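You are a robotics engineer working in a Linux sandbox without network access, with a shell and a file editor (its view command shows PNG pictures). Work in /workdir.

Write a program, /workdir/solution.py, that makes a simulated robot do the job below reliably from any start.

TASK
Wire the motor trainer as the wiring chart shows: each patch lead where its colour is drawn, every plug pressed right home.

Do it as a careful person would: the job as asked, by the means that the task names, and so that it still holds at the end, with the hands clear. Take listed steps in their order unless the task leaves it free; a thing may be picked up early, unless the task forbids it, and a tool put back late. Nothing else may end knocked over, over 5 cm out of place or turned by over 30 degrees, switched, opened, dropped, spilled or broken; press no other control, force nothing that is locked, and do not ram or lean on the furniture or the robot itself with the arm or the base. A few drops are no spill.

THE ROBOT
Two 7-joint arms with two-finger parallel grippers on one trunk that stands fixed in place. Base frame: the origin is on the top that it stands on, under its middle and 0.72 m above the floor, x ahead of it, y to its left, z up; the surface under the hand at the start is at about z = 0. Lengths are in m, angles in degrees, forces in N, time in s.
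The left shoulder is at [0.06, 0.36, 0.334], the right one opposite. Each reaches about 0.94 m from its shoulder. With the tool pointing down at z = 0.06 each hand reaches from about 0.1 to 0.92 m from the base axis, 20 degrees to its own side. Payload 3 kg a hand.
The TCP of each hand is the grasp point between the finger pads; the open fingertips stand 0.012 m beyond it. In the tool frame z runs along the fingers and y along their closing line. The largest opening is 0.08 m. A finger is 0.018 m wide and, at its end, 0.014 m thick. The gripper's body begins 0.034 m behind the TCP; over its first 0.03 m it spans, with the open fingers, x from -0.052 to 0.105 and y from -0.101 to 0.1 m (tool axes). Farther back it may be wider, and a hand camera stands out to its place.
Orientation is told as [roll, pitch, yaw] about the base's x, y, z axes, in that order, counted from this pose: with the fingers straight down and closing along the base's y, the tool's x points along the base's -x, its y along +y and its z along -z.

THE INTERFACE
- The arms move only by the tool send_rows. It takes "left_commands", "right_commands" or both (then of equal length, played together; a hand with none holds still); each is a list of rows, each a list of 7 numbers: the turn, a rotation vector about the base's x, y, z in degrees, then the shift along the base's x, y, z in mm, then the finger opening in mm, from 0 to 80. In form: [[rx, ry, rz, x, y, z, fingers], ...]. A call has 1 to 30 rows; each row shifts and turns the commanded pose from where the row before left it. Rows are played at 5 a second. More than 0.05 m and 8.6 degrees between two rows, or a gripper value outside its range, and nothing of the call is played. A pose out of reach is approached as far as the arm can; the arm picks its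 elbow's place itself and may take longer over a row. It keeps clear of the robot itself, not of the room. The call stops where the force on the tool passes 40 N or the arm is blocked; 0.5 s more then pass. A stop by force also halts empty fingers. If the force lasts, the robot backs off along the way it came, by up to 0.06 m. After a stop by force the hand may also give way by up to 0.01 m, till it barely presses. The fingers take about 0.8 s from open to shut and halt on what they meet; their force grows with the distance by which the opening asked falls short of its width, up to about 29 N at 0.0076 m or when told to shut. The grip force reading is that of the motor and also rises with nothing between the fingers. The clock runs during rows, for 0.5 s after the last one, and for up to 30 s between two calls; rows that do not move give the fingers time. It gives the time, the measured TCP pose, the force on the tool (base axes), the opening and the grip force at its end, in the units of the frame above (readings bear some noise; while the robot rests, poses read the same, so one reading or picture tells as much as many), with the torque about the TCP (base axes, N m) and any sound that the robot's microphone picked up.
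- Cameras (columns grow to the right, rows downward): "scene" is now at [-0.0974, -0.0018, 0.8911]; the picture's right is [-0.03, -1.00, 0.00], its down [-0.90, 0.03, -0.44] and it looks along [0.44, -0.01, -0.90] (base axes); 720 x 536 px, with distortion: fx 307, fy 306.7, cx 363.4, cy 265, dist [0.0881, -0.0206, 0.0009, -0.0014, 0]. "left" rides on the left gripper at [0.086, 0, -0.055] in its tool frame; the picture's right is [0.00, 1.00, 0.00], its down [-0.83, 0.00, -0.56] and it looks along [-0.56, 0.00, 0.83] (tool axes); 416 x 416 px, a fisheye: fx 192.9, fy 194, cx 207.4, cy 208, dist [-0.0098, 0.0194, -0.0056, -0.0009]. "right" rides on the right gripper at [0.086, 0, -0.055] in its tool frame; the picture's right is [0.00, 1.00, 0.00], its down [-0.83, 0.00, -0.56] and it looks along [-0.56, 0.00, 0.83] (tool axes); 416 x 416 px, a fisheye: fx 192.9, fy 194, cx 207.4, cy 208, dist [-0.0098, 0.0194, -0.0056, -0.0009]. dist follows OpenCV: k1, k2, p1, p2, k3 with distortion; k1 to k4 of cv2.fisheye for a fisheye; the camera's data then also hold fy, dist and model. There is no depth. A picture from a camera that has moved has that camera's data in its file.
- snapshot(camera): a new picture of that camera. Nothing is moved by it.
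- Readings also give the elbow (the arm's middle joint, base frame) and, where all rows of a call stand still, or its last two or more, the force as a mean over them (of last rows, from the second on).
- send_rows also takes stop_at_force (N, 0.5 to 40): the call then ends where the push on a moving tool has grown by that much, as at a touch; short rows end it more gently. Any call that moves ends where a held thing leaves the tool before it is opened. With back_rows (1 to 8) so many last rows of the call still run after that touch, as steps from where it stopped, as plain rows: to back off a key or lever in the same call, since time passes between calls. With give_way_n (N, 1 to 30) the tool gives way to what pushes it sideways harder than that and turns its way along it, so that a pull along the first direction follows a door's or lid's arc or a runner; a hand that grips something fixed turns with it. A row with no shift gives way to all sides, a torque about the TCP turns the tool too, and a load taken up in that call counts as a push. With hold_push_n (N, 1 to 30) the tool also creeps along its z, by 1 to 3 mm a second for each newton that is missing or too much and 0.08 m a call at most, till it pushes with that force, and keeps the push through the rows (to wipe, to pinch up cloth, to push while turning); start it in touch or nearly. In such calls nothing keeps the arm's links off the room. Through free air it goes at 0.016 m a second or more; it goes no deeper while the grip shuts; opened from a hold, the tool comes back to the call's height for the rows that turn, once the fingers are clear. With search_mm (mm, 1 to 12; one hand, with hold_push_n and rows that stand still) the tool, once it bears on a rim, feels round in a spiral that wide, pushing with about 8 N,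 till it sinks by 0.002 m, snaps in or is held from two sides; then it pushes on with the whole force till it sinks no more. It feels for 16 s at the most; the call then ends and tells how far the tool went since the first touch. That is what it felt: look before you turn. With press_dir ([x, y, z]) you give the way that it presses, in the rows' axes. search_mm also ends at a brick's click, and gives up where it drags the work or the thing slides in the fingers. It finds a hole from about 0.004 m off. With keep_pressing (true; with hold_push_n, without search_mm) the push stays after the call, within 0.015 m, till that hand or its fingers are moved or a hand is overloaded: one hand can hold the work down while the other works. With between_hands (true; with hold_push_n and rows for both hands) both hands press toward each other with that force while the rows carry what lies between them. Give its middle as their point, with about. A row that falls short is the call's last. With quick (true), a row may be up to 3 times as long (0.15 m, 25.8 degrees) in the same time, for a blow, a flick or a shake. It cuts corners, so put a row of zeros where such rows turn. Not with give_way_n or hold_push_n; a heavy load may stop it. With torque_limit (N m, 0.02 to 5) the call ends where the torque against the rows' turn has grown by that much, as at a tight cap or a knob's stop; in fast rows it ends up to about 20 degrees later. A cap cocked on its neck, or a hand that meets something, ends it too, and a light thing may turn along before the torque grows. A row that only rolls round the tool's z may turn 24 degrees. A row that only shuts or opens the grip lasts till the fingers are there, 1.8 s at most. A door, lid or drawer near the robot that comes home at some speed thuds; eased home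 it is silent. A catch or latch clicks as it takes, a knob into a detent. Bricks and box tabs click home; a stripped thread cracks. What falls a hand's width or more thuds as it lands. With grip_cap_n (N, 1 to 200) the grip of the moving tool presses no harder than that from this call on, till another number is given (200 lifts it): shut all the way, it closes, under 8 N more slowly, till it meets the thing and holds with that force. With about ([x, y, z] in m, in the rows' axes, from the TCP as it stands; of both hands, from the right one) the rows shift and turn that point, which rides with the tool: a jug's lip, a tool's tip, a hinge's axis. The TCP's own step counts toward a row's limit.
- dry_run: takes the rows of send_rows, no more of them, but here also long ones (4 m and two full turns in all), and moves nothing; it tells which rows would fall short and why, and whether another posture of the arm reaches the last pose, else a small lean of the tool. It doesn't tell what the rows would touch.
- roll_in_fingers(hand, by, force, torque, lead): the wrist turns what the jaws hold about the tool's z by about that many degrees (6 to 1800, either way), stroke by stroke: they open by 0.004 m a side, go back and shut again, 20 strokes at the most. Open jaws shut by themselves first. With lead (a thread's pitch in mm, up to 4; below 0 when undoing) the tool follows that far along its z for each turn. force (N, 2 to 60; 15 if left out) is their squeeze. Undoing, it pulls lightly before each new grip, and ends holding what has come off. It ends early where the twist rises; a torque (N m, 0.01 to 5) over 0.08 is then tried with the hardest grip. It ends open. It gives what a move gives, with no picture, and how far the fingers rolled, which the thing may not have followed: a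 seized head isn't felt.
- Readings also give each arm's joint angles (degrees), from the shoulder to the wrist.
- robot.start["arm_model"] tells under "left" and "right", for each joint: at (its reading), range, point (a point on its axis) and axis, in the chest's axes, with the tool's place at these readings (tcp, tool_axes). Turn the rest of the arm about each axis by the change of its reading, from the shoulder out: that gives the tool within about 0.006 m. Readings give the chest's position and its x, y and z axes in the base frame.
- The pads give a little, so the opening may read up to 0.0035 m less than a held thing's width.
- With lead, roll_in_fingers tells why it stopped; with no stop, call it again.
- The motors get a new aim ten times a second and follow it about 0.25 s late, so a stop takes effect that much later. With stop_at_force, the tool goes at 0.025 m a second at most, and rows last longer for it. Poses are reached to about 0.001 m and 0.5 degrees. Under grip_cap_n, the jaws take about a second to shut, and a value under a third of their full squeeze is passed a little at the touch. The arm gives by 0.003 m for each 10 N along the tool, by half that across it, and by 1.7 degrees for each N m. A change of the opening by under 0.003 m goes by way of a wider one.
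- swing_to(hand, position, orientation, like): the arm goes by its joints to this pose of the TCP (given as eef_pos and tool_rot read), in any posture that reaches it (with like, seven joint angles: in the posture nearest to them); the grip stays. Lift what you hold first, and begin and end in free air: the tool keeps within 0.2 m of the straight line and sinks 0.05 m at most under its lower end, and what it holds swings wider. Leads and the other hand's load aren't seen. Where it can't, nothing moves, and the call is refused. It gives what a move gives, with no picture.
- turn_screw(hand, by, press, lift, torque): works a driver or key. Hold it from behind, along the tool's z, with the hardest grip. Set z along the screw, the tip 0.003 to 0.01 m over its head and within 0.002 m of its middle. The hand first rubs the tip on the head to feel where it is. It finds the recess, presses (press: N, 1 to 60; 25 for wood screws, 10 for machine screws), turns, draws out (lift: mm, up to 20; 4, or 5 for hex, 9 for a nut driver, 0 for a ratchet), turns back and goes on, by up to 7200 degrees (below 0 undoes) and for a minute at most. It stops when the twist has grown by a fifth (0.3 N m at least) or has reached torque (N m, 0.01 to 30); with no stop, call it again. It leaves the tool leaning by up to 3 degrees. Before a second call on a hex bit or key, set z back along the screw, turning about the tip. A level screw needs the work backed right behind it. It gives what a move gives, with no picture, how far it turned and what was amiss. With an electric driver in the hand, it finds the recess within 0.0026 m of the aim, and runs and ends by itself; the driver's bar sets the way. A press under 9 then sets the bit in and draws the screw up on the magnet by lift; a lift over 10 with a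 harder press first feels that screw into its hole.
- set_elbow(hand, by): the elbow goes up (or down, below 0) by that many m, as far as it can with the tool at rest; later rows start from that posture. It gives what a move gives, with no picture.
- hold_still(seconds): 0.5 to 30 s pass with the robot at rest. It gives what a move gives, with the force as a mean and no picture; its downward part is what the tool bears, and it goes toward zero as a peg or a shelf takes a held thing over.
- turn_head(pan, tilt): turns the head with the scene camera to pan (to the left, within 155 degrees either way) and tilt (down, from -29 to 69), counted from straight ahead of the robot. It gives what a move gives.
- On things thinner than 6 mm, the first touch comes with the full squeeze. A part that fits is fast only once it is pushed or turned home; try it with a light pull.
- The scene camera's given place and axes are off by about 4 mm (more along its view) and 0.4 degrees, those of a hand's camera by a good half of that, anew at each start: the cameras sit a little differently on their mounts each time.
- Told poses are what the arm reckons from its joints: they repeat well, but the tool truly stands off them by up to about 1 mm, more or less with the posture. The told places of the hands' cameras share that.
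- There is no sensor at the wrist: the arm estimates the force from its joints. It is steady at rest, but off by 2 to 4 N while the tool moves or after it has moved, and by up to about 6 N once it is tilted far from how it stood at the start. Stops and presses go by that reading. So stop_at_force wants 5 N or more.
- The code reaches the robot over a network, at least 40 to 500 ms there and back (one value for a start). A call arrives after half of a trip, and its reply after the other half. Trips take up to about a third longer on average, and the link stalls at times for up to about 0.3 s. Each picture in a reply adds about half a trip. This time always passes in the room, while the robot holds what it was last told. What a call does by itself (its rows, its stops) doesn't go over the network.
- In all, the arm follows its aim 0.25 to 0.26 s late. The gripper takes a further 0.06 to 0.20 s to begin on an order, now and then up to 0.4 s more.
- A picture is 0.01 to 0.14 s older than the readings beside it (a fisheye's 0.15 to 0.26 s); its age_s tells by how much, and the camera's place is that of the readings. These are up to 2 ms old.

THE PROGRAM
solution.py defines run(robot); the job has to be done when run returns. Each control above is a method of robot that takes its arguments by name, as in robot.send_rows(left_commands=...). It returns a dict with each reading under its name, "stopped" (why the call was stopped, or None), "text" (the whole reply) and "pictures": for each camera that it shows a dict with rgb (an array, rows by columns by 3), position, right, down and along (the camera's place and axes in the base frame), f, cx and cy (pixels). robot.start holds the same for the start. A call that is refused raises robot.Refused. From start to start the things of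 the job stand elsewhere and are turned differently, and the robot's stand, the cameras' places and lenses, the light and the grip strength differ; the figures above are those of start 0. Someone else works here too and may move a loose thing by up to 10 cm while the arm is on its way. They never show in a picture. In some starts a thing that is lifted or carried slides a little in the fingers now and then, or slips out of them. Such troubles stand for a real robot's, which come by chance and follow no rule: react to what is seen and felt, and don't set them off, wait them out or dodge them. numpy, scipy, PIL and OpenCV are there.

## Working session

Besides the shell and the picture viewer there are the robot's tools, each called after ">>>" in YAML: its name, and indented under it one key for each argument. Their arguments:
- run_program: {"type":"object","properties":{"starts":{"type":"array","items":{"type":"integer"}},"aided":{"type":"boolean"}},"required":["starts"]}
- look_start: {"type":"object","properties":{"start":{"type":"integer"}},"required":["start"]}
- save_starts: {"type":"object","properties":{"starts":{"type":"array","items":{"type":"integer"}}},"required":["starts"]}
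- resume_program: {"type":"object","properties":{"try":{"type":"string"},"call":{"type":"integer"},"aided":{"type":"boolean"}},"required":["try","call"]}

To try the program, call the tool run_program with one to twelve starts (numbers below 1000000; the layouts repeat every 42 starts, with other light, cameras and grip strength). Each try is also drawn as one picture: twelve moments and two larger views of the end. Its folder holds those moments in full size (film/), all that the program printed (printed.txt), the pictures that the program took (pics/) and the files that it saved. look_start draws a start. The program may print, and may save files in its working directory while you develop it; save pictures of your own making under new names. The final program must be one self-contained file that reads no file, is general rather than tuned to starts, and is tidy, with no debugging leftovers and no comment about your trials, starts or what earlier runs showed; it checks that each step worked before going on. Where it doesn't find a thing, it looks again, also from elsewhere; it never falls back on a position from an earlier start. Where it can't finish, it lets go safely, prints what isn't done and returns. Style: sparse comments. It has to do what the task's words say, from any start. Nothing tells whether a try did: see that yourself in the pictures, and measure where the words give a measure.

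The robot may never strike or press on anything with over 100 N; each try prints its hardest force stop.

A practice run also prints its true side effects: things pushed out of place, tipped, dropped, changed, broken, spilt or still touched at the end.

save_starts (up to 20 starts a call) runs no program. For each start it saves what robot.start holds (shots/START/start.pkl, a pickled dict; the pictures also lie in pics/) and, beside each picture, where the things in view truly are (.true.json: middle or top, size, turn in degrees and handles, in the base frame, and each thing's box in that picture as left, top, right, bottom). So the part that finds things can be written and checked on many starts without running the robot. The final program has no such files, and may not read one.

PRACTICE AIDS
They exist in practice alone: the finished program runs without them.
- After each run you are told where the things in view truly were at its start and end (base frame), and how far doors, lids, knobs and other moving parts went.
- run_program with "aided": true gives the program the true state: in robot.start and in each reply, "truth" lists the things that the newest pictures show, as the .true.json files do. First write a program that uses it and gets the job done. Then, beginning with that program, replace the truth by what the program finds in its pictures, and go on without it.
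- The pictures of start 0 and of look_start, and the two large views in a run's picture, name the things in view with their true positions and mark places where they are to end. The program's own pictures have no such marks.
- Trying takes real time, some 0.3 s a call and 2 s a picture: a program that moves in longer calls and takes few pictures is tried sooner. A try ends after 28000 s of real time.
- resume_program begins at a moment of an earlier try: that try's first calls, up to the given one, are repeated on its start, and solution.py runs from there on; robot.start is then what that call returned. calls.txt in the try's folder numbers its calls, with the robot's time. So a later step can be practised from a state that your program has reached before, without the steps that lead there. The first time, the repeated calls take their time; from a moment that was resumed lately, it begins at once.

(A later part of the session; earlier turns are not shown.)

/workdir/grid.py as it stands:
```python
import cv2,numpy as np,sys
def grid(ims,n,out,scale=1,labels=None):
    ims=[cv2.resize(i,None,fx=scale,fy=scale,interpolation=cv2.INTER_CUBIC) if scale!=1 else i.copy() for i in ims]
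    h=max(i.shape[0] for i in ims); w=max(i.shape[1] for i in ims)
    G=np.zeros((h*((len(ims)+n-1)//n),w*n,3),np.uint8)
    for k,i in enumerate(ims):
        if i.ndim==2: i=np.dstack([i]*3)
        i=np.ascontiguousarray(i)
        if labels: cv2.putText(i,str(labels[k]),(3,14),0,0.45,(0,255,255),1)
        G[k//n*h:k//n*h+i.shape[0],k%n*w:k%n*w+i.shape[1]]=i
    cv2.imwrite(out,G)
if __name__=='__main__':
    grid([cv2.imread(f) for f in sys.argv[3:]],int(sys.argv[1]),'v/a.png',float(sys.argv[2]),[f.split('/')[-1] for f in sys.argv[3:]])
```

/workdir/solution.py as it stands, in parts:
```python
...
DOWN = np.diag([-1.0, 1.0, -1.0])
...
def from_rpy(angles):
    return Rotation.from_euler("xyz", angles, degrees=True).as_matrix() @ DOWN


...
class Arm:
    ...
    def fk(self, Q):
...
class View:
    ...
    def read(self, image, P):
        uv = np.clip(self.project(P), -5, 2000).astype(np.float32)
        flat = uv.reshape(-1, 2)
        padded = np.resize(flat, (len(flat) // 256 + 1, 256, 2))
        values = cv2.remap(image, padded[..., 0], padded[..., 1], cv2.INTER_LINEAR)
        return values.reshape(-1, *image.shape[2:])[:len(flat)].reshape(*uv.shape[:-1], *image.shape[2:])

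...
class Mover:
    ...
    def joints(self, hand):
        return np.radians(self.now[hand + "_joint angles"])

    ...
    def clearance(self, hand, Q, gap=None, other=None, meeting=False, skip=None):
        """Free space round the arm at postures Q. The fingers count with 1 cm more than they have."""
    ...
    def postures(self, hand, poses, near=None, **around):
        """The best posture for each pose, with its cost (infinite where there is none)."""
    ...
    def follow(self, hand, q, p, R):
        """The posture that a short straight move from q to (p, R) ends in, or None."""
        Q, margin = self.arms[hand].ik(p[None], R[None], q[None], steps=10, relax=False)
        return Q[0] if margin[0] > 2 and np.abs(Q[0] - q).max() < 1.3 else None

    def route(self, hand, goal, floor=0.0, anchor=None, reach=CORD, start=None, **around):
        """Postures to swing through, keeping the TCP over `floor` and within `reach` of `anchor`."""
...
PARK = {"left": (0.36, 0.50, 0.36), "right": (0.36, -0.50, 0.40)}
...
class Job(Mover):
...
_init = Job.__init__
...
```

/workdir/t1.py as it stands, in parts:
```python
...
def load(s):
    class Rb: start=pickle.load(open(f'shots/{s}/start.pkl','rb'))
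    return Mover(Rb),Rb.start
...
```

```bash
cd /workdir && cat src/d_task.py
```

```text
PARK = {"left": (0.36, 0.50, 0.36), "right": (0.36, -0.50, 0.40)}
PINCH, HOLD, LEAN = 0.012, 0.021, 15.0
TABLE = flat_grid(np.arange(0.04, 0.62, 0.0015), np.arange(-0.44, 0.52, 0.0015), 0.003)
Grasp = namedtuple("Grasp", "cost hand q p R gap down plug")


def holding(held, face, pin, side):
    """The tool pose that puts a held plug at (face, pin), with the fingers closing along `side`."""
    R = frame(pin, side) @ frame(held.pin, Y).T
    return face - R @ held.face, R


def moved(plug, p, R):
    return Plug(p + R @ plug.face, R @ plug.pin, plug.score)


def relative(plug, p, R):
    return Plug((plug.face - p) @ R, plug.pin @ R, plug.score)


def finger_corners(gap):
    return np.array([(x, s * y, 0.012) for x in (-0.009, 0.009) for s in (-1, 1) for y in (gap / 2, gap / 2 + 0.014)])


UPRIGHT = Plug(HOLD * turn(Y, LEAN) @ Z, turn(Y, LEAN) @ Z)


class Job(Mover):
    def __init__(self, robot):
        super().__init__(robot)
        self.cameras = {name: Camera() for name in ("scene", *HANDS)}
        self.wiring = {}
        self.trainer_for = {}
        self.parked = {}
        self.loose = {colour: [] for colour in COLOURS}
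        self.strewn = {colour: np.zeros(TABLE.shape[:2], bool) for colour in COLOURS}
        self.views = []
        self.held = {}
        self.failures = dict.fromkeys(COLOURS, 0)

    # Looking

    def view_of(self, picture, name):
        arms = [self.arms[h].spheres(self.joints(h)[None], self.gap(h)) for h in HANDS]
        robot = np.concatenate([centres[0] for centres, _ in arms]), np.concatenate([radii for _, radii in arms])
        return View(picture, self.cameras[name], robot).survey(self.room)

    def look(self, name):
        return self.view_of(self.robot.snapshot(camera=name)["pictures"][name], name)

    def park(self, hand):
        if hand not in self.parked:
            self.parked[hand] = self.postures(hand, [(np.array(PARK[hand]), DOWN)], other=False)[0][0]
        if norm(self.pose(hand)[0] - PARK[hand]) > 0.01:
            self.swing(hand, self.parked[hand], floor=0.18)

    def look_from(self, hand, q):
        self.park(OTHER[hand])
        self.swing(hand, q, floor=0.17)
        self.settle(hand)
        return self.look(hand)

    def viewpoint(self, target, away=0.24, hands=HANDS, earlier=()):
        """A hand and a posture from which its camera sees the target well, and not as it was seen before."""
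        poses, costs = [], []
        for _ in range(300):
            sight = unit(np.r_[self.rng.normal(size=2) * 0.35, -1])
            R = frame(sight, heading(self.rng.uniform(0, 360))) @ turn(Y, self.rng.uniform(0, 28))
            eye = target - away * sight
            if self.room.distance(target + np.linspace(0.1, 1, 10)[:, None] * (eye - target)).min() > 0.003:
                repeat = max([0] + [1 - norm(unit(target - view.position) - sight) / 0.5 for view in earlier])
                poses.append((eye - R @ [0.086, 0, -0.055], R))
                costs.append(4 * (1 + sight[2]) + 2 * (1 + R[2, 2]) + 0.4 * R[0, 0] + 3 * repeat)
        order = np.argsort(costs)
        for batch in (order[:10], order[10:40], order[40:120]):
            best = (np.inf, None, None)
            for hand in hands if len(batch) else ():
                Q, cost = self.postures(hand, [poses[i] for i in batch], other=self.parked[OTHER[hand]])
                cost += np.array(costs)[batch]
                if cost.min() < best[0]:
                    best = (cost.min(), hand, Q[cost.argmin()])
            if best[1]:
                return best[1:]
        raise Trouble("no place to look from")

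    def study(self):
        """Finds the trainer and the chart, reads the chart and measures the cameras on the sockets."""
        room = self.room
        view = self.view_of(self.robot.start["pictures"]["scene"], "scene")
        for head in (None, None, (0, 60), (10, 52), (-10, 66)):
            room.trainer = find_trainer(view)
            if room.trainer is not None:
                learn_white(view, room)
            room.chart = find_chart(view)
            if self.parked and room.trainer is not None and room.chart is not None:
                self.wiring = read_chart(view.survey(room), room.chart)
                if self.wiring:
                    break
            for hand in HANDS:
                if room.chart is None:
                    self.shift(hand, Z * max(0.36 - self.pose(hand)[0][2], 0))
                self.park(hand)
            if head:
                self.now = self.robot.turn_head(pan=head[0], tilt=head[1])
            view = self.look("scene")
        else:
            raise Trouble("the trainer or its chart could not be made out")
        for hand in HANDS:
            self.measure_camera(hand)
        room.trainer = np.mean(list(self.trainer_for.values()), 0)
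        for colour in COLOURS:
            self.loose[colour] = []
        for side in (1, -1):
            self.views = self.views[-1:]
            self.survey(room.on_trainer((-0.06, 0.23 * side), 0), away=0.27)
            for colour in COLOURS:
                if len(self.loose[colour]) < 2:
                    self.loose[colour] += self.search(colour, self.loose[colour])

    def measure_camera(self, hand):
        side = 1 if hand == "left" else -1
        views = []
        for yaw, pitch, height in ((0, 20, 0.17), (-60 * side, 20, 0.15), (0, 0, 0.15), (80 * side, 20, 0.15),
                                   (30, 10, 0.2), (-30, 10, 0.2), (0, 25, 0.14)):
            poses = []
            for change in (0, 15, -15, 30, -30):
                R = turn(Z, self.room.trainer[2] + yaw + change) @ turn(Y, pitch) @ DOWN
                for back in (0.01 + 0.002 * (20 - pitch), -0.02):
                    poses.append((self.room.on_trainer((0, 0), height) - back * unit(R[:, 0] * [1, 1, 0]), R))
            Q, cost = self.postures(hand, poses, other=self.parked[OTHER[hand]])
            cost += 0.15 * np.arange(len(poses))
            if np.isfinite(cost.min()):
                views.append(self.look_from(hand, Q[cost.argmin()]))
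            if len(views) >= 4:
                seen = find_trainer(views[0])
                pose = calibrate(views, self.room.trainer if seen is None else seen)
                if pose is not None:
                    self.room.trainer = self.trainer_for[hand] = pose
                    learn_white(views[0], self.room)
                    self.views = [views[0].survey(self.room)]
                    return
        raise Trouble(f"the {hand} camera does not show the sockets")

    def survey(self, target, **options):
        """Looks at a part of the table and notes where cords lie."""
        view = self.look_from(*self.viewpoint(target, earlier=self.views, **options))
        self.views = self.views[-2:] + [view]
        near = norm(TABLE - view.position) < 0.36
        near[near] = view.sees(TABLE[near]) & (self.room.trainer_distance(TABLE[near]) > 0.003)
        for colour in COLOURS:
            self.strewn[colour][near] = view.read(view.likeness(colour), TABLE[near]) > -0.2

    def seated(self, colour):
        return [name for name in self.wiring[colour] if name in self.room.filled]

    def cord_length(self, colour):
        return max(CORD, 2.25 * norm(np.subtract(*(SOCKETS[name] for name in self.wiring[colour]))))

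    def search(self, colour, known=()):
        seated = [Plug(self.room.socket(name), -Z) for name in self.seated(colour)]
        known = [*known, *seated]

        def within(P):
            ok = (P[:, 1] > -0.42) & (P[:, 0] > 0.02) & (norm(P[:, :2] - self.room.trainer[:2]) < 0.6)
            for plug in known:
                ok &= norm(P - plug.middle) < self.cord_length(colour) + 0.06
            return ok

        return find_plugs(self.views, colour, self.room, within, 2 - len(known), known)

    def locate(self, colour):
        """Looks for a lead's loose plugs, first where they were last seen and then all round."""
        seated = self.seated(colour)
        places = [self.room.on_trainer(xy, z) for xy, z in (
            ((-0.03, 0.22), 0), ((-0.03, -0.22), 0), ((0, 0), 0.04), ((-0.17, 0), 0), ((0.08, 0.2), 0),
            ((0.08, -0.2), 0), ((-0.12, 0.35), 0), ((-0.1, -0.33), 0))]
        marks = TABLE[self.strewn[colour]]
        if self.loose[colour]:
            last = np.mean([plug.middle for plug in self.loose[colour]], 0) * [1, 1, 0]
        else:
            last = np.median(marks, 0) if len(marks) else places[0]
        if seated:
            socket = self.room.socket(seated[0]) * [1, 1, 0]
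            last = socket + unit(last - socket) * min(norm(last - socket), 0.85 * self.cord_length(colour))
        found = []
        for target in [last, last] + sorted(places, key=lambda place: norm(place - last)):
            if found:
                target = found[0].middle
            try:
                self.survey(target)
            except Trouble:
                continue
            before, found = found, self.search(colour)
            if len(found) + len(seated) == 2 or (found and before):
                break
        self.loose[colour] = found
        return found

    def overlaid(self, colour):
        """How much the cords of other loose leads lie across this one."""
        under = self.strewn[colour]
        gaps = np.zeros_like(under)
        for angle in np.radians(np.arange(0, 180, 15)):
            ends = [np.round(n * np.array([np.cos(angle), np.sin(angle)])).astype(int) for n in (4, 7)]
            gaps |= np.all([np.roll(under, s * end, (0, 1)) for end in ends for s in (1, -1)], 0)
        return sum((gaps & ~under & self.strewn[c]).sum() for c in COLOURS if c != colour and not self.seated(c))

    # Picking up

    def grasp_poses(self, colour, plug, towing):
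        """Ways to take a plug from the side that leave room for the fingers, with their costs."""
        u = plug.pin
        downward = frame(u, -Z if abs(u[2]) < 0.97 else X)[:, 0]
        rolls = [0] if plug.at(PINCH)[2] < 0.009 and abs(u[2]) < 0.3 else [0, 15, -15, 35, -35, 60, -60, 90, -90]
        spots = [(PINCH, (0.022, 0.015, 0.01))] + [(a, (0.024, 0.017)) for a in (-0.006, -0.022) if towing]
        leans = (0, -12, -22, 12, 24, 36) if towing else (0, -10, -20, 4)
        rows = []
        for roll, way, lean in product(rolls, (1, -1) if towing else (1,), leans):
            down = turn(u, roll) @ downward
            R = frame(down, way * u) @ turn(Y, lean)
            corner = R @ [-0.009 * np.clip(lean / 30, -1, 1), 0, 0.009]
            depth = 0.012 * (R[:, 2] @ down) + 0.009 * abs(R[:, 0] @ down)
            for (along, gaps), bite in product(spots, (0.007, 0.0054, 0.0042, 0.0034)):
                p = plug.at(along) + (bite - depth) * down - (corner @ u) * u
                rows += [(abs(lean) / 25 + abs(roll) / 60 + (0.007 - bite) * 100 + (gaps[0] - gap) * 50,
                          p, R, gap, down) for gap in gaps]
        others = [other.at(np.arange(0, -0.03, -0.004)) for plugs in self.loose.values() for other in plugs
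                  if 0.006 < norm(other.middle - plug.middle) < 0.1]
        others = np.concatenate(others + [np.full((1, 3), 9.0)])
        cords = TABLE[np.any([self.strewn[c] for c in COLOURS if c != colour and not self.seated(c)]
                             + [np.zeros_like(self.strewn[colour])], 0)]
        cords = cords[norm(cords - plug.face) < 0.06]
        shapes = {gap: (hand_spheres(gap)[FINGERS], finger_corners(gap)) for _, gaps in spots for gap in gaps}
        cost, p, R, gap = (np.array([row[i] for row in rows]) for i in range(4))
        balls, corners = (np.array([shapes[g][i] for g in gap]) for i in range(2))
        P, tips = (p[:, None] + a[..., :3] @ np.swapaxes(R, 1, 2) for a in (balls, corners))
        floor = np.minimum(tips[..., 2], self.room.trainer_distance(tips)).min(1)
        free = (self.room.distance(P) - balls[..., 3]).min(1)
        beside = (norm(P[:, :, None] - others).min(2) - balls[..., 3] - RADIUS).min(1)
        local = np.abs((cords - p[:, None]) @ R)
        caught = ((local[..., 0] < 0.01) & (local[..., 1] < gap[:, None] / 2 + 0.014) & (local[..., 2] < 0.014)).sum(1)
        cost += np.maximum(0.003 - beside, 0) * 200 + 2 * ramp(caught, 2, 12)
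        cost[(floor < 0.001) | (free < 0.0012) | (beside < -0.001)] = np.inf
        best = {}
        for i in np.argsort(cost)[:np.isfinite(cost).sum()]:
            best.setdefault(R[i].tobytes(), (cost[i], *rows[i][1:]))
        return list(best.values())

    def plan_grasp(self, colour, plug, hands, towing=False):
        options = self.grasp_poses(colour, plug, towing)[:24]
        best = None
        for hand in hands if options else ():
            Q, costs = self.postures(hand, [o[1:3] for o in options], gap=0.022, other=self.parked[OTHER[hand]])
            costs += [o[0] for o in options]
            for i in np.argsort(costs)[:np.isfinite(costs).sum()]:
                _, p, R, gap, down = options[i]
                q = self.follow(hand, Q[i], p - 0.06 * down, R)
                if q is not None and self.clearance(hand, q[None], gap, self.parked[OTHER[hand]])[0] > 0.003:
                    if best is None or costs[i] < best.cost:
                        best = Grasp(costs[i], hand, q, p, R, gap, down, plug)
                    break
        return best

    def pick(self, colour, grasp, towing=False):
        """Takes a last look from just above, then grips and lifts the plug."""
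        hand = grasp.hand
        self.park(OTHER[hand])
        for _ in range(3):
            if abs(self.opening[hand] - grasp.gap) > 0.001:
                self.grip(hand, grasp.gap)
            self.swing(hand, grasp.q, floor=0.15)
            self.settle(hand)
            view = self.look(hand)
            clues = [(v, v.likeness(colour)) for v in self.views[-2:] + [view]]
            plug = fit_plug(clues, grasp.plug, self.room)
            total, most = plug_evidence(clues[-1:], plug.face[None], plug.pin[None])
            if total[0] < 0.45 * max(most[0], 0.5):
                self.views = [view]
                self.loose[colour] = self.search(colour)
                if not self.loose[colour]:
                    raise Trouble(f"the {colour} plug is not where it was")
                plug = min(self.loose[colour], key=lambda p: norm(p.face - grasp.plug.face))
            self.loose[colour] = [p for p in self.loose[colour] if norm(p.middle - plug.middle) > 0.01] + [plug]
            before, grasp = grasp, self.plan_grasp(colour, plug, [hand], towing)
            if grasp is None:
                raise Trouble(f"no room to take the {colour} plug")
            if norm(grasp.p - before.p) < 0.015 and np.abs(grasp.q - before.q)[3:].max() < 0.5:
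                break
        else:
            raise Trouble(f"the {colour} plug could not be made out")
        self.views = []
        self.line(hand, grasp.p - 0.022 * grasp.down, grasp.R, grasp.gap)
        if self.line(hand, grasp.p, stop_at_force=7):
            if norm(self.pose(hand)[0] - grasp.p) > 0.002:
                raise Trouble(f"the fingers met something beside the {colour} plug")
            self.shift(hand, -0.0007 * grasp.down)
        width = self.grip(hand, 0)
        if not 0.0015 < width < 0.0135:
            raise Trouble(f"the {colour} plug was missed")
        self.loose[colour].remove(plug)
        held = relative(plug, *self.pose(hand))
        self.held[hand] = Plug(held.face * [1, 0, 1], unit(held.pin * [1, 0, 1]))
        self.shift(hand, -0.03 * grasp.down)
        self.shift(hand, Z * max(0.1 - self.aim[hand][0][2], 0.01))
        self.check_hold(hand)

    def check_hold(self, hand):
        if self.gap(hand) < 0.0012:
            del self.held[hand]
            raise Trouble("the plug slipped out of the fingers")

    # Handing over

    def tether(self, colour):
        """The point that the far end of the cord is tied to, and how far from it a hand may go."""
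        if self.seated(colour):
            return dict(anchor=self.room.socket(self.seated(colour)[0]) + 0.045 * Z,
                        reach=self.cord_length(colour) - 0.04)
        return {}

    def taking_pose(self, plug, across):
        return plug.at(-HOLD), frame(plug.pin, across) @ turn(Y, -LEAN)

    def plan_meeting(self, colour, giver, socket):
        """Postures in which the giver shows the plug's rear end to the other hand."""
        taker, rng, tether = OTHER[giver], self.rng, self.tether(colour)
        length = self.cord_length(colour)
        partner = self.loose[colour][0].at(-BODY) if self.loose[colour] else self.pose(giver)[0]
        for _ in range(5):
            options = []
            for _ in range(250):
                face = self.room.socket(socket) + rng.uniform((-0.17, -0.16, 0.095), (0.04, 0.16, 0.17))
                way = turn(Z, (90 if giver == "left" else -90) + rng.uniform(-40, 40))
                way = way @ turn(Y, rng.uniform(32, 55)) @ turn(X, rng.uniform(-12, 12))
                plug = Plug(face, way[:, 0])
                give = min((holding(self.held[giver], face, plug.pin, s * way[:, 1]) for s in (1, -1)),
                           key=lambda pose: pose[1][2, 2])
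                sign = rng.choice((1, -1))
                take = self.taking_pose(plug, sign * give[1][:, 1])
                tail = plug.at(-0.07)
                if tether and norm(tail - tether["anchor"]) > length - 0.11:
                    continue
                cost = 0 if tether else 12 * max(norm(tail - partner) - (length - 0.06), 0)
                cost += 2 * norm(face - self.room.socket(socket)) + 0.3 * take[1][0, 0]
                options.append((cost, give, take, sign))
            options = sorted(options, key=lambda option: option[0])[:150]
            options = [options[i] for i in rng.permutation(len(options))[:45]]
            if not options:
                continue
            Q, cost = self.postures(giver, [o[1] for o in options], other=self.parked[taker])
            ok = np.argsort(cost)[:min(np.isfinite(cost).sum(), 30)]
            if not len(ok):
                continue
            Q2, cost2 = self.postures(taker, [options[i][2] for i in ok], gap=0.026, other=False)
            total = cost[ok] + cost2 + [options[i][0] for i in ok]
            for j in np.argsort(total)[:np.isfinite(total).sum()]:
                q, (_, _, (p, R), sign) = Q[ok[j]], options[ok[j]]
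                ready = self.follow(taker, Q2[j], p - 0.055 * R[:, 2], R)
                if ready is not None and self.clearance(taker, np.array([ready, Q2[j]]), 0.026, q, True).min() > 0.008:
                    return q, ready, sign
        raise Trouble("no place for the hands to meet")

    def see_in_hand(self, view, colour, hand, spread):
        """Where the plug sits in a hand. The pads keep it in the tool's middle plane."""
        held, (p, R) = self.held[hand], self.pose(hand)
        clues, across = [(view, view.likeness(colour))], np.cross(held.pin, Y)

        def unpack(x):
            U = np.cos(x[:, 2:]) * held.pin + np.sin(x[:, 2:]) * across
            return p + (held.face + x[:, :1] * held.pin + x[:, 1:2] * across) @ R.T, U @ R.T

        def score(x, blur):
            return plug_evidence(clues, *unpack(x), blur)[0] - 0.01 * ((x / spread) ** 2).sum(1)

        x, _ = climb(lambda x: score(x, 0.002), np.zeros(3), spread, 5, 200)
        x, _ = climb(lambda x: score(x, 0), x, np.divide(spread, 3), 7, 80)
        F, U = unpack(x[None])
        total, most = plug_evidence(clues, F, U)
        return Plug(F[0], U[0], total[0] / max(most[0], 0.3))

    def hand_over(self, colour, giver, socket):
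        taker = OTHER[giver]
        q, ready, sign = self.plan_meeting(colour, giver, socket)
        self.swing(giver, q, floor=0.12, **self.tether(colour))
        self.check_hold(giver)
        self.grip(taker, 0.026)
        self.swing(taker, ready, floor=0.17)
        self.settle(taker)
        self.check_hold(giver)
        plug = self.see_in_hand(self.look(taker), colour, giver, (0.003, 0.003, 0.25))
        if plug.score < 0.35:
            raise Trouble(f"the {colour} plug is not to be seen in the hand")
        self.held[giver] = relative(plug, *self.pose(giver))
        p, R = self.taking_pose(plug, sign * self.pose(giver)[1][:, 1])
        self.line(taker, p - 0.035 * R[:, 2], R)
        if self.line(taker, p, stop_at_force=8):
            raise Trouble("the hands met something")
        if not 0.009 < self.grip(taker, 0) < 0.0128:
            raise Trouble(f"the {colour} plug was not taken over")
        self.held[taker] = UPRIGHT
        del self.held[giver]
        self.grip(giver, 0.022)
        self.shift(giver, -0.06 * self.aim[giver][1][:, 2])
        self.park(giver)
        self.check_hold(taker)

    # Plugging in

    def plan_insertion(self, hand, socket):
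        """The tool's turn for a socket, and the posture high over it."""
        face = self.room.socket(socket)
        poses = [holding(UPRIGHT, face, -Z, heading(yaw)) for yaw in range(0, 360, 15)]
        around = dict(gap=0.02, other=self.parked[OTHER[hand]], skip=socket)
        Q, cost = self.postures(hand, poses, **around)
        for i in np.argsort(cost)[:np.isfinite(cost).sum()]:
            q = self.follow(hand, Q[i], poses[i][0] + 0.08 * Z, poses[i][1])
            if q is not None:
                return poses[i][1], q
        return None

    def see_socket(self, view, hand, socket):
        """Where the socket is for this arm, going by it and by its free neighbours."""
        places = dict(zip(NAMES, place_layout(self.trainer_for[hand])))
        total, weights = np.zeros(3), 0.1
        for name, place in places.items():
            away = norm(place - places[socket])
            found = find_socket(view, place) if name not in self.room.filled and away < 0.1 else None
            if found is not None and norm(found - place) < 0.004:
                weight = 1 / (1 + away / 0.02)
                total, weights = total + weight * (found - place), weights + weight
        return places[socket] + total / weights

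    def press(self, hand, home):
        """Presses down toward the pose of a plug that is home. Tells how far it stayed short."""
        self.line(hand, home - 0.009 * Z, stop_at_force=15)
        self.snapped |= "snap" in self.now["text"]
        return self.pose(hand)[0][2] - home[2]

    def insert(self, colour, hand, socket):
        plan = self.plan_insertion(hand, socket)
        if plan is None:
            raise Trouble(f"no room over socket {socket}")
        R, q = plan
        self.swing(hand, q, floor=0.12, **self.tether(colour))
        self.line(hand, self.room.socket(socket) + (PIN + 0.012) * Z - R @ UPRIGHT.face, R, rest=1)
        self.check_hold(hand)
        view = self.look(hand)
        plug = self.see_in_hand(view, colour, hand, (0.003, 0.0002, 0.003))
        note("in hand", relative(plug, *self.pose(hand)).face - UPRIGHT.face, plug.score)
        home = self.see_socket(view, hand, socket) - R @ UPRIGHT.face
        note("socket", home + R @ UPRIGHT.face - self.room.socket(socket))
        self.line(hand, home + (PIN + 0.005) * Z)
        self.snapped = False
        short = self.press(hand, home)
        note("short", short, self.snapped)
        if short > 0.01:
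            self.send(hand, [[0] * 7] * 3, hold_push_n=14, search_mm=5, press_dir=[0, 0, -1])
            note(self.now["text"][:400])
            self.snapped |= "snap" in self.now["text"]
            self.aim[hand] = self.pose(hand)
            home = np.r_[self.pose(hand)[0][:2], home[2]]
            short = self.pose(hand)[0][2] - home[2]
        if short < 0.01 and not (self.snapped and short < 0.003):
            short = self.press(hand, home)
        if short > 0.004:
            self.shift(hand, 0.05 * Z)
            raise Trouble(f"the {colour} plug did not go into socket {socket}")
        self.room.filled[socket] = colour
        self.let_go(hand)

    def let_go(self, hand):
        self.held.pop(hand, None)
        self.line(hand, self.pose(hand)[0])
        self.grip(hand, 0.02)
        self.shift(hand, 0.11 * Z, rest=1)
        self.views = [self.look(hand)]

    # The whole job

    def seat_plug(self, colour):
        plugs = self.locate(colour)
        note(colour, [(p.face, p.pin, round(p.score, 2)) for p in plugs])
        if not plugs:
            raise Trouble(f"no loose {colour} plug is to be seen")
        free = [name for name in self.wiring[colour] if name not in self.room.filled]
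        socket = min(free, key=lambda name: norm(self.room.socket(name) - plugs[0].face))
        grasps = [self.plan_grasp(colour, plug, HANDS) for plug in plugs]
        grasps = [g for g in grasps if g]
        if not grasps:
            raise Trouble(f"no way to take a {colour} plug")
        grasp = min(grasps, key=lambda g: g.cost + 5 * norm(g.plug.face - self.room.socket(socket)))
        self.pick(colour, grasp)
        self.hand_over(colour, grasp.hand, socket)
        self.insert(colour, OTHER[grasp.hand], socket)

    def urgency(self, colour):
        places = [plug.face for plug in self.loose[colour]]
        away = self.room.trainer_distance(np.array(places)).mean() if places else 0.5
        return away + 0.5 * ramp(self.overlaid(colour), 3, 12) - len(self.seated(colour)) + 0.3 * self.failures[colour]

    def work(self):
        self.study()
        note(self.wiring, self.room.trainer, self.room.chart, {c: len(p) for c, p in self.loose.items()})
        while True:
            todo = [colour for colour in COLOURS if len(self.seated(colour)) < 2]
            if not todo:
                break
            note({c: (self.overlaid(c), round(float(self.urgency(c)), 2)) for c in todo})
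            self.seat_plug(min(todo, key=self.urgency))
        for hand in HANDS:
            self.park(hand)
        self.look("scene")


def run(robot):
    Job(robot).work()
```

>>> run_program:
  starts: [10]

```text
start 10: the program ran to its end; ended at 82 s after 59 calls; force stops 0; side effects: red patch lead b is still touched; red patch lead is still touched; picture: runs/013_start10/film.png
truly, at the start (base frame, m): red patch lead middle [0.274, 0.161, 0.003]; red banana plug middle [0.213, 0.14, 0.006], turned -107.0 degrees; red banana plug middle [0.204, 0.112, 0.006], turned -107.0 degrees; black patch lead middle [0.322, 0.242, 0.003]; black banana plug middle [0.229, 0.248, 0.006], turned -85.0 degrees; black banana plug middle [0.232, 0.218, 0.006], turned -85.0 degrees; yellow patch lead middle [0.385, 0.367, 0.003]; yellow banana plug middle [0.293, 0.353, 0.006], turned -73.0 degrees; yellow banana plug middle [0.302, 0.325, 0.006], turned -73.0 degrees; blue patch lead middle [0.267, -0.122, 0.003]; blue banana plug middle [0.184, -0.078, 0.006], turned -100.0 degrees; blue banana plug middle [0.179, -0.108, 0.006], turned -100.0 degrees; green patch lead middle [0.485, -0.186, 0.003]; green banana plug middle [0.392, -0.204, 0.006], turned -65.0 degrees; green banana plug middle [0.405, -0.231, 0.006], turned -65.0 degrees; orange patch lead middle [0.321, -0.319, 0.002]
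truly, at the end (base frame, m): red patch lead middle [0.231, 0.082, 0.112]; red banana plug middle [0.197, 0.125, 0.007], turned -57.0 degrees; red banana plug middle [0.269, -0.006, 0.164], turned -21.0 degrees; black patch lead middle [0.322, 0.242, 0.003]; black banana plug middle [0.229, 0.248, 0.006], turned -85.0 degrees; black banana plug middle [0.232, 0.218, 0.006], turned -85.0 degrees; yellow patch lead middle [0.385, 0.367, 0.003]; yellow banana plug middle [0.293, 0.353, 0.006], turned -73.0 degrees; yellow banana plug middle [0.302, 0.325, 0.006], turned -73.0 degrees; blue patch lead middle [0.267, -0.122, 0.003]; blue banana plug middle [0.184, -0.078, 0.006], turned -100.0 degrees; blue banana plug middle [0.179, -0.108, 0.006], turned -100.0 degrees; green patch lead middle [0.485, -0.186, 0.003]; green banana plug middle [0.392, -0.204, 0.006], turned -65.0 degrees; green banana plug middle [0.405, -0.231, 0.006], turned -65.0 degrees; orange patch lead middle [0.321, -0.319, 0.002]
.py", line 1350, in seat_plug
    self.hand_over(colour, grasp.hand, socket)
    ~~~~~~~~~~~~~~^^^^^^^^^^^^^^^^^^^^^^^^^^^^
  File "solution.py", line 1261, in hand_over
    self.park(giver)
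    ~~~~~~~~~^^^^^^^
  File "solution.py", line 912, in park
    self.swing(hand, self.parked[hand], floor=0.18)
    ~~~~~~~~~~^^^^^^^^^^^^^^^^^^^^^^^^^^^^^^^^^^^^^
  File "solution.py", line 801, in swing
    raise Trouble(f"no free way for the {hand} arm")
<run_path>.Trouble: no free way for the right arm
```

```bash
cd /workdir && cat runs/013_start10/trace.txt | cut -c1-260; cat lg.py
```

```text
[1 2s 2r]     study>park>swing left [0.3598, 0.5005, 0.3602] [-0.2, -0.2, 0.1] F [0.7, 0.8, 0.0] gap 0.0799 
[2 5s 4r]     study>park>swing right [0.3596, -0.5005, 0.3996] [0.0, 0.0, 0.1] F [0.0, 0.6, 0.6] gap 0.0799 
[3 5s 5r] snap 0 scene study
[4 7s 7r]     study>measure_camera>look_from>swing left [0.3797, 0.0195, 0.1698] [-0.1, 20.1, -1.4] F [0.5, 1.0, 1.1] gap 0.0799 
[5 8s 7r]     study>measure_camera>look_from>settle left [0.3801, 0.0199, 0.1701] [-0.2, 20.0, -1.4] F [0.0, 0.5, 1.2] gap 0.0799 
[6 8s 8r] snap 1 left study>measure_camera>look_from
[7 10s 10r]     study>measure_camera>look_from>swing left [0.3747, 0.0114, 0.1497] [0.0, 20.2, -61.5] F [-1.3, 3.3, 1.4] gap 0.0799 
[8 11s 11r]     study>measure_camera>look_from>settle left [0.3747, 0.0115, 0.1499] [0.1, 20.2, -61.3] F [-0.8, 3.1, 0.7] gap 0.0799 
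[9 11s 11r] snap 2 left study>measure_camera>look_from
[10 13s 13r]     study>measure_camera>look_from>swing left [0.4204, 0.0191, 0.1494] [-0.1, 0.0, -1.5] F [-2.5, 0.2, -1.0] gap 0.0799 
[11 14s 14r]     study>measure_camera>look_from>settle left [0.4204, 0.0189, 0.1496] [0.0, 0.0, -1.7] F [-2.3, 0.1, -1.1] gap 0.0799 
[12 14s 14r] snap 3 left study>measure_camera>look_from
[13 16s 17r]     study>measure_camera>look_from>swing left [0.3717, 0.0297, 0.1496] [-0.1, 20.2, 78.6] F [-0.4, 1.0, 1.4] gap 0.0799 
[14 17s 17r]     study>measure_camera>look_from>settle left [0.3718, 0.0297, 0.1495] [-0.2, 20.2, 78.4] F [-0.4, 0.7, 1.5] gap 0.0799 
[15 17s 19r] snap 4 left study>measure_camera>look_from
[16 21s 23r]     study>measure_camera>look_from>park>swing left [0.36, 0.5006, 0.3605] [-0.2, 0.0, 0.0] F [-0.9, 1.6, 0.7] gap 0.0799 
[17 24s 25r]     study>measure_camera>look_from>swing right [0.3746, 0.0197, 0.1697] [-0.4, 19.9, -0.3] F [-0.5, -1.2, 0.9] gap 0.0799 
[18 24s 25r]     study>measure_camera>look_from>settle right [0.3746, 0.0195, 0.1697] [0.0, 20.0, -0.1] F [-0.4, -1.7, 1.7] gap 0.0799 
[19 24s 26r] snap 5 right study>measure_camera>look_from
[20 26s 28r]     study>measure_camera>look_from>swing right [0.3701, 0.0277, 0.1505] [0.0, 19.9, 60.0] F [-1.0, -2.5, 2.0] gap 0.0799 
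[21 27s 29r]     study>measure_camera>look_from>settle right [0.3701, 0.028, 0.1498] [0.0, 19.9, 59.8] F [-0.6, -2.8, 2.9] gap 0.0799 
[22 27s 30r] snap 6 right study>measure_camera>look_from
[23 29s 31r]     study>measure_camera>look_from>swing right [0.4151, 0.0189, 0.1501] [-0.1, 0.2, -0.4] F [-0.2, -0.4, 0.5] gap 0.0799 
[24 30s 32r]     study>measure_camera>look_from>settle right [0.415, 0.019, 0.1501] [-0.2, 0.2, -0.3] F [-0.3, -0.6, 0.7] gap 0.0799 
[25 30s 32r] snap 7 right study>measure_camera>look_from
[26 32s 34r]     study>measure_camera>look_from>swing right [0.3667, 0.0094, 0.1498] [0.0, 19.9, -80.2] F [-0.1, 1.3, 1.9] gap 0.0799 
[27 33s 34r]     study>measure_camera>look_from>settle right [0.3667, 0.0094, 0.1497] [0.0, 19.9, -80.2] F [0.7, 0.7, 2.1] gap 0.0799 
[28 33s 35r] snap 8 right study>measure_camera>look_from
[29 38s 39r]     study>survey>look_from>park>swing right [0.3594, -0.5008, 0.3999] [0.0, -0.1, 0.1] F [0.4, 0.4, 1.1] gap 0.0799 
[30 40s 41r]     study>survey>look_from>swing left [0.3921, 0.2249, 0.1962] [11.4, 9.9, 10.9] F [0.1, 3.7, 0.1] gap 0.0799 
[31 40s 42r]     study>survey>look_from>settle left [0.3918, 0.2249, 0.197] [11.2, 9.9, 10.9] F [-0.2, 3.5, -0.5] gap 0.0799 
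[32 40s 43r] snap 9 left study>survey>look_from
[33 45s 49r]     study>survey>look_from>park>swing left [0.3604, 0.5004, 0.3601] [0.0, 0.1, 0.2] F [-0.4, 0.8, -1.2] gap 0.0799 
[34 47s 50r]     study>survey>look_from>swing right [0.3952, -0.2015, 0.1954] [1.9, 13.2, 9.6] F [0.1, -2.8, 3.0] gap 0.0799 
[35 48s 50r]     study>survey>look_from>settle right [0.3959, -0.2026, 0.1957] [2.3, 13.2, 9.7] F [0.7, -0.3, 2.8] gap 0.0799 
[36 48s 51r] snap 10 right study>survey>look_from
[36 48s 51r] {'red': ['+12', 'V+'], 'orange': ['COUNT', 'ENC'], 'yellow': ['IN', 'PWM'], 'green': ['B', 'M1'], 'blue': ['A', 'M2'], 'black': ['GND', '0 V']} [ 0.3644  0.0202 -0.1937] [ 0.5351  0.0564 -3.6724] {'red': 2, 'orange': 2, 'yellow': 2, 'green': 2, 'b
[36 48s 51r] {'red': (np.int64(2), 0.07), 'orange': (np.int64(0), 0.2), 'yellow': (np.int64(0), 0.18), 'green': (np.int64(0), 0.11), 'blue': (np.int64(0), 0.1), 'black': (np.int64(0), 0.09)}
[37 50s 53r]     locate>survey>look_from>swing right [0.2729, 0.0883, 0.1646] [9.3, 12.7, -6.6] F [-0.5, -1.9, 0.7] gap 0.0799 
[38 51s 53r]     locate>survey>look_from>settle right [0.273, 0.0882, 0.1646] [9.5, 12.7, -6.5] F [-0.1, -1.8, 1.3] gap 0.0799 
[39 51s 55r] snap 11 right locate>survey>look_from
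[39 51s 55r] red [(array([0.203 , 0.1422, 0.0079]), array([-0.9549,  0.2955, -0.0281]), 0.72), (array([0.1944, 0.1136, 0.008 ]), array([-0.9564,  0.2917, -0.0122]), 0.69)]
[40 53s 56r]     pick>grip right [0.273, 0.0882, 0.1645] [9.5, 12.7, -6.5] F [-0.2, -1.5, 1.3] gap 0.0216 
[41 55s 58r]     pick>swing right [0.1811, 0.1178, 0.0746] [0.0, 3.4, -16.7] F [0.9, -0.5, 2.0] gap 0.0216 
[42 56s 59r]     pick>settle right [0.1814, 0.1178, 0.0748] [0.0, 3.5, -16.7] F [0.6, -0.1, 2.1] gap 0.0216 
[43 56s 59r] snap 12 right pick
[44 57s 61r]     pick>line right [0.1829, 0.1188, 0.0369] [0.1, 4.8, -17.5] F [-0.2, -0.7, 2.2] gap 0.0216 
[45 58s 61r]     pick>line right [0.1823, 0.1182, 0.015] [0.1, 4.8, -17.5] F [-0.7, -1.4, 2.8] gap 0.0216 
[46 60s 62r]     pick>grip right [0.1823, 0.1182, 0.015] [0.1, 4.8, -17.5] F [-0.9, -1.5, 2.7] gap 0.0025 
[47 61s 64r]     pick>shift>line right [0.182, 0.118, 0.045] [0.1, 4.8, -17.5] F [0.0, -0.5, -2.0] gap 0.0025 
[48 62s 66r]     pick>shift>line right [0.1818, 0.1178, 0.0997] [0.1, 4.8, -17.5] F [-0.8, -0.2, -0.2] gap 0.0025 
[49 65s 73r]     hand_over>swing right [0.2479, -0.0057, 0.1282] [9.0, -19.3, 50.2] F [1.1, -1.0, 1.0] gap 0.0025 
[50 68s 78r]     hand_over>swing right [0.2597, -0.028, 0.1583] [1.2, -32.2, 68.9] F [0.1, 0.4, 1.4] gap 0.0025 
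[51 70s 80r]     hand_over>grip left [0.3599, 0.5001, 0.3598] [0.0, 0.1, 0.1] F [0.1, 1.4, -0.3] gap 0.0256 
[52 73s 84r]     hand_over>swing left [0.2732, 0.0461, 0.2045] [-54.5, -8.1, -8.3] F [-1.5, -0.4, 3.2] gap 0.0256 
[53 74s 86r]     hand_over>settle left [0.2731, 0.046, 0.2044] [-54.5, -8.0, -8.3] F [-1.5, -0.2, 3.0] gap 0.0256 
[54 74s 87r] snap 13 left hand_over
[55 75s 88r]     hand_over>line left [0.2725, 0.031, 0.1904] [-55.1, -7.6, -8.2] F [-2.1, 1.7, 2.5] gap 0.0256 
[56 77s 91r]     hand_over>line left [0.2711, 0.0024, 0.1711] [-55.1, -7.6, -8.2] F [-1.6, 0.3, 2.0] gap 0.0256 
[57 79s 93r]     hand_over>grip left [0.2712, 0.0026, 0.1711] [-55.1, -7.7, -8.2] F [-1.7, 0.0, 1.8] gap 0.0112 
[58 80s 96r]     hand_over>grip right [0.2597, -0.0279, 0.1583] [1.2, -32.1, 69.3] F [-0.3, -0.7, 1.0] gap 0.0216 
[59 82s 100r]     hand_over>shift>line right [0.2494, -0.058, 0.2093] [1.0, -32.3, 69.3] F [-0.1, 0.3, 1.4] gap 0.0216 
[59 82s 101r] Traceback (most recent call last):
  File "solution.py", line 1422, in run
    try: _run(spy)
         ~~~~^^^^^
  File "solution.py", line 1373, in run
    Job(robot).work()
    ~~~~~~~~~~~~~~~^^
  File "solution.py", line 1366, in work
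    self.seat_plug(min(todo, key=self.urgency))
    ~~~~~~~~~~~~~~^^^^^^^^^^^^^^^^^^^^^^^^^^^^^
  File "solution.py", line 1350, in seat_plug
    self.hand_over(colour, grasp.hand, socket)
    ~~~~~~~~~~~~~~^^^^^^^^^^^^^^^^^^^^^^^^^^^^
  File "solution.py", line 1261, in hand_over
    self.park(giver)
    ~~~~~~~~~^^^^^^^
  File "solution.py", line 912, in park
    self.swing(hand, self.parked[hand], floor=0.18)
    ~~~~~~~~~~^^^^^^^^^^^^^^^^^^^^^^^^^^^^^^^^^^^^^
  File "solution.py", line 801, in swing
    raise Trouble(f"no free way for the {hand} arm")
<run_path>.Trouble: no free way for the right arm

import sys,pickle,numpy as np
from grid import *
L=pickle.load(open(sys.argv[1]+'/log.pkl','rb'))
sel=eval(sys.argv[2]) if len(sys.argv)>2 else range(len(L))
ims=[];lb=[]
for i in sel:
    t,c,r=L[i][:3]; im=(r['pictures'][c] if 'pictures' in r else r)['rgb'][...,::-1]
    if c=='scene': im=cv2.resize(im[60:340,220:500],(416,416),interpolation=cv2.INTER_CUBIC)
    ims.append(im); lb.append(f'{i} {t} {c}')
grid(ims,int(sys.argv[3]) if len(sys.argv)>3 else 4,'v/a.png',float(sys.argv[4]) if len(sys.argv)>4 else 1,lb)
```

View /workdir/runs/013_start10/film.png

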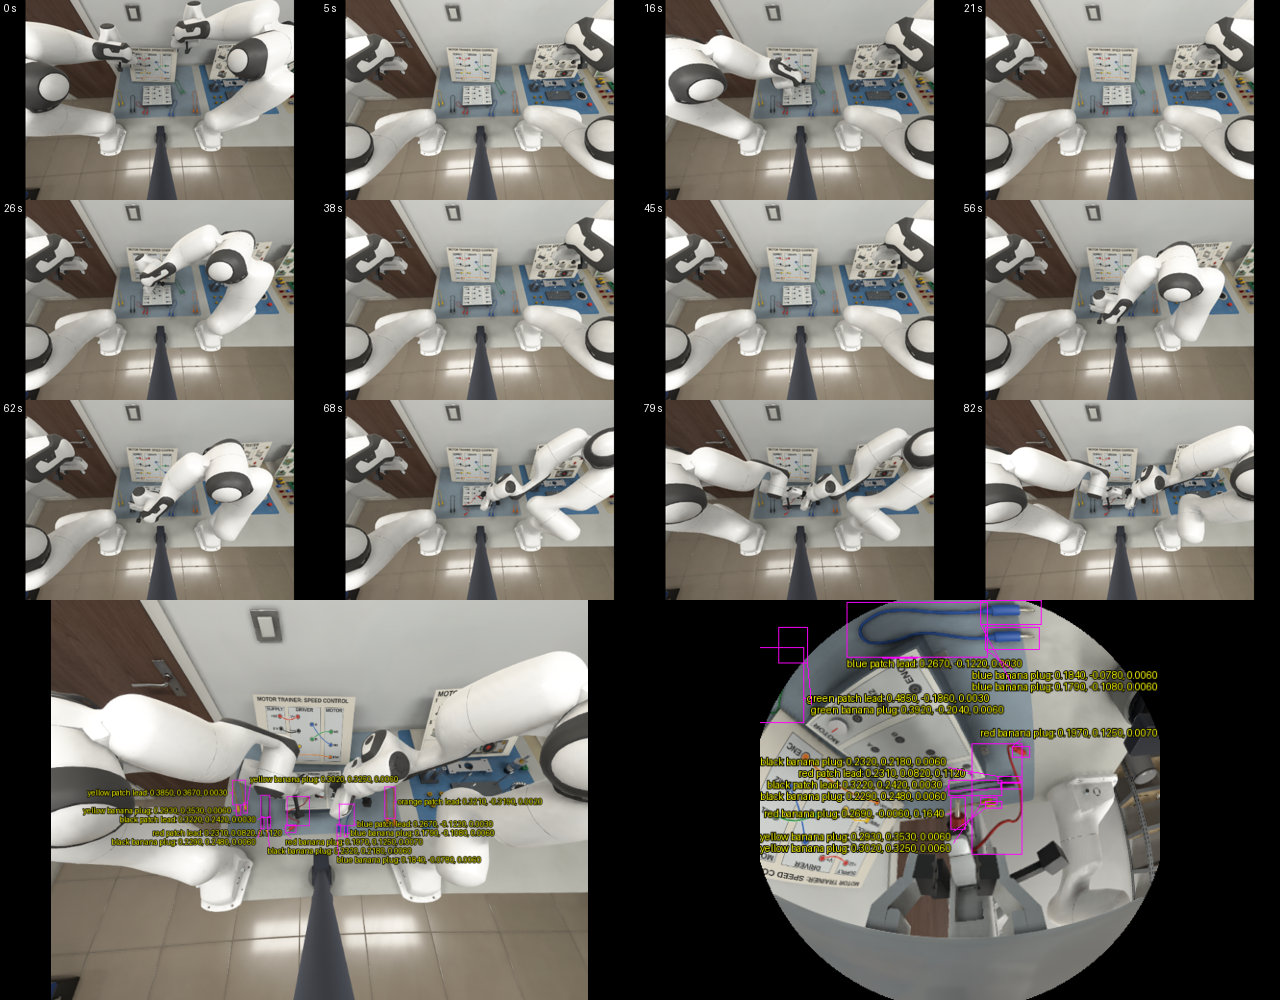

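```bash
cd /workdir && cat > t5.py <<'EOF'
import pickle,numpy as np,sys
exec(open('solution.py').read())
note=print
L=pickle.load(open('runs/013_start10/log.pkl','rb'))
st=pickle.load(open('shots/10/start.pkl','rb'))
class R: start=st
j=Job.__new__(Job); _init(j,R)
r=L[13][2]; j.now=dict(r['now']); j.room.trainer=r['state']['trainer']; j.room.chart=r['state']['chart']
for h,p,a in (('left',[0.2712, 0.0026, 0.1711],[-55.1, -7.7, -8.2]),('right',[0.2494, -0.058, 0.2093],[1.0, -32.3, 69.3])):
    q=j.follow(h,j.joints(h),np.array(p),from_rpy(a)); print(h,np.degrees(j.joints(h)).round(),np.degrees(q).round()); j.now[h+'_joint angles']=np.degrees(q)
j.opening={'left':0,'right':.022}
g=j.postures('right', [(np.array(PARK['right']), DOWN)], other=False,near=np.radians(st['right_joint angles']))[0][0]
print(np.degrees(g).round())
t=np.linspace(0,1,13)[:,None]; Q=j.joints('right')*(1-t)+g*t
print(j.clearance('right',Q).round(3)); print(j.clearance('right',Q,other=False).round(3)); print(j.arms['right'].fk(Q)[0].round(3))
print(j.route('right',g,floor=0.18))
EOF
python3 t5.py
```

```text
left [ 34. -21.  14. 168. 108.  42. -59.] [ 36.  -8.  17. 161. 120.  40. -70.]
right [ -54.   36.   89.  160. -116.   15.   72.] [-84.  36. 115. 171. -89.  10.  45.]
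[ -8. -43. -14. 146. -10.  76. -15.]
[0.007 0.042 0.059 0.07  0.066 0.05  0.022 0.009 0.02  0.028 0.058 0.106
 0.104]
[0.046 0.051 0.059 0.07  0.066 0.05  0.022 0.009 0.02  0.028 0.058 0.106
 0.104]
[[ 0.249 -0.058  0.209]
 [ 0.282 -0.095  0.153]
 [ 0.311 -0.148  0.107]
 [ 0.339 -0.212  0.079]
 [ 0.365 -0.281  0.074]
 [ 0.387 -0.346  0.091]
 [ 0.404 -0.402  0.126]
 [ 0.414 -0.446  0.173]
 [ 0.415 -0.477  0.226]
 [ 0.408 -0.495  0.278]
 [ 0.395 -0.503  0.325]
 [ 0.379 -0.504  0.366]
 [ 0.36  -0.5    0.4  ]]
[array([-0.66791641, -0.26517285,  0.72019844,  1.19610185, -0.61107919,
        2.22177123, -0.73083689]), array([-0.13262043, -0.75380042, -0.24145811,  2.55287499, -0.16930535,
        1.33107727, -0.26972687])]
```

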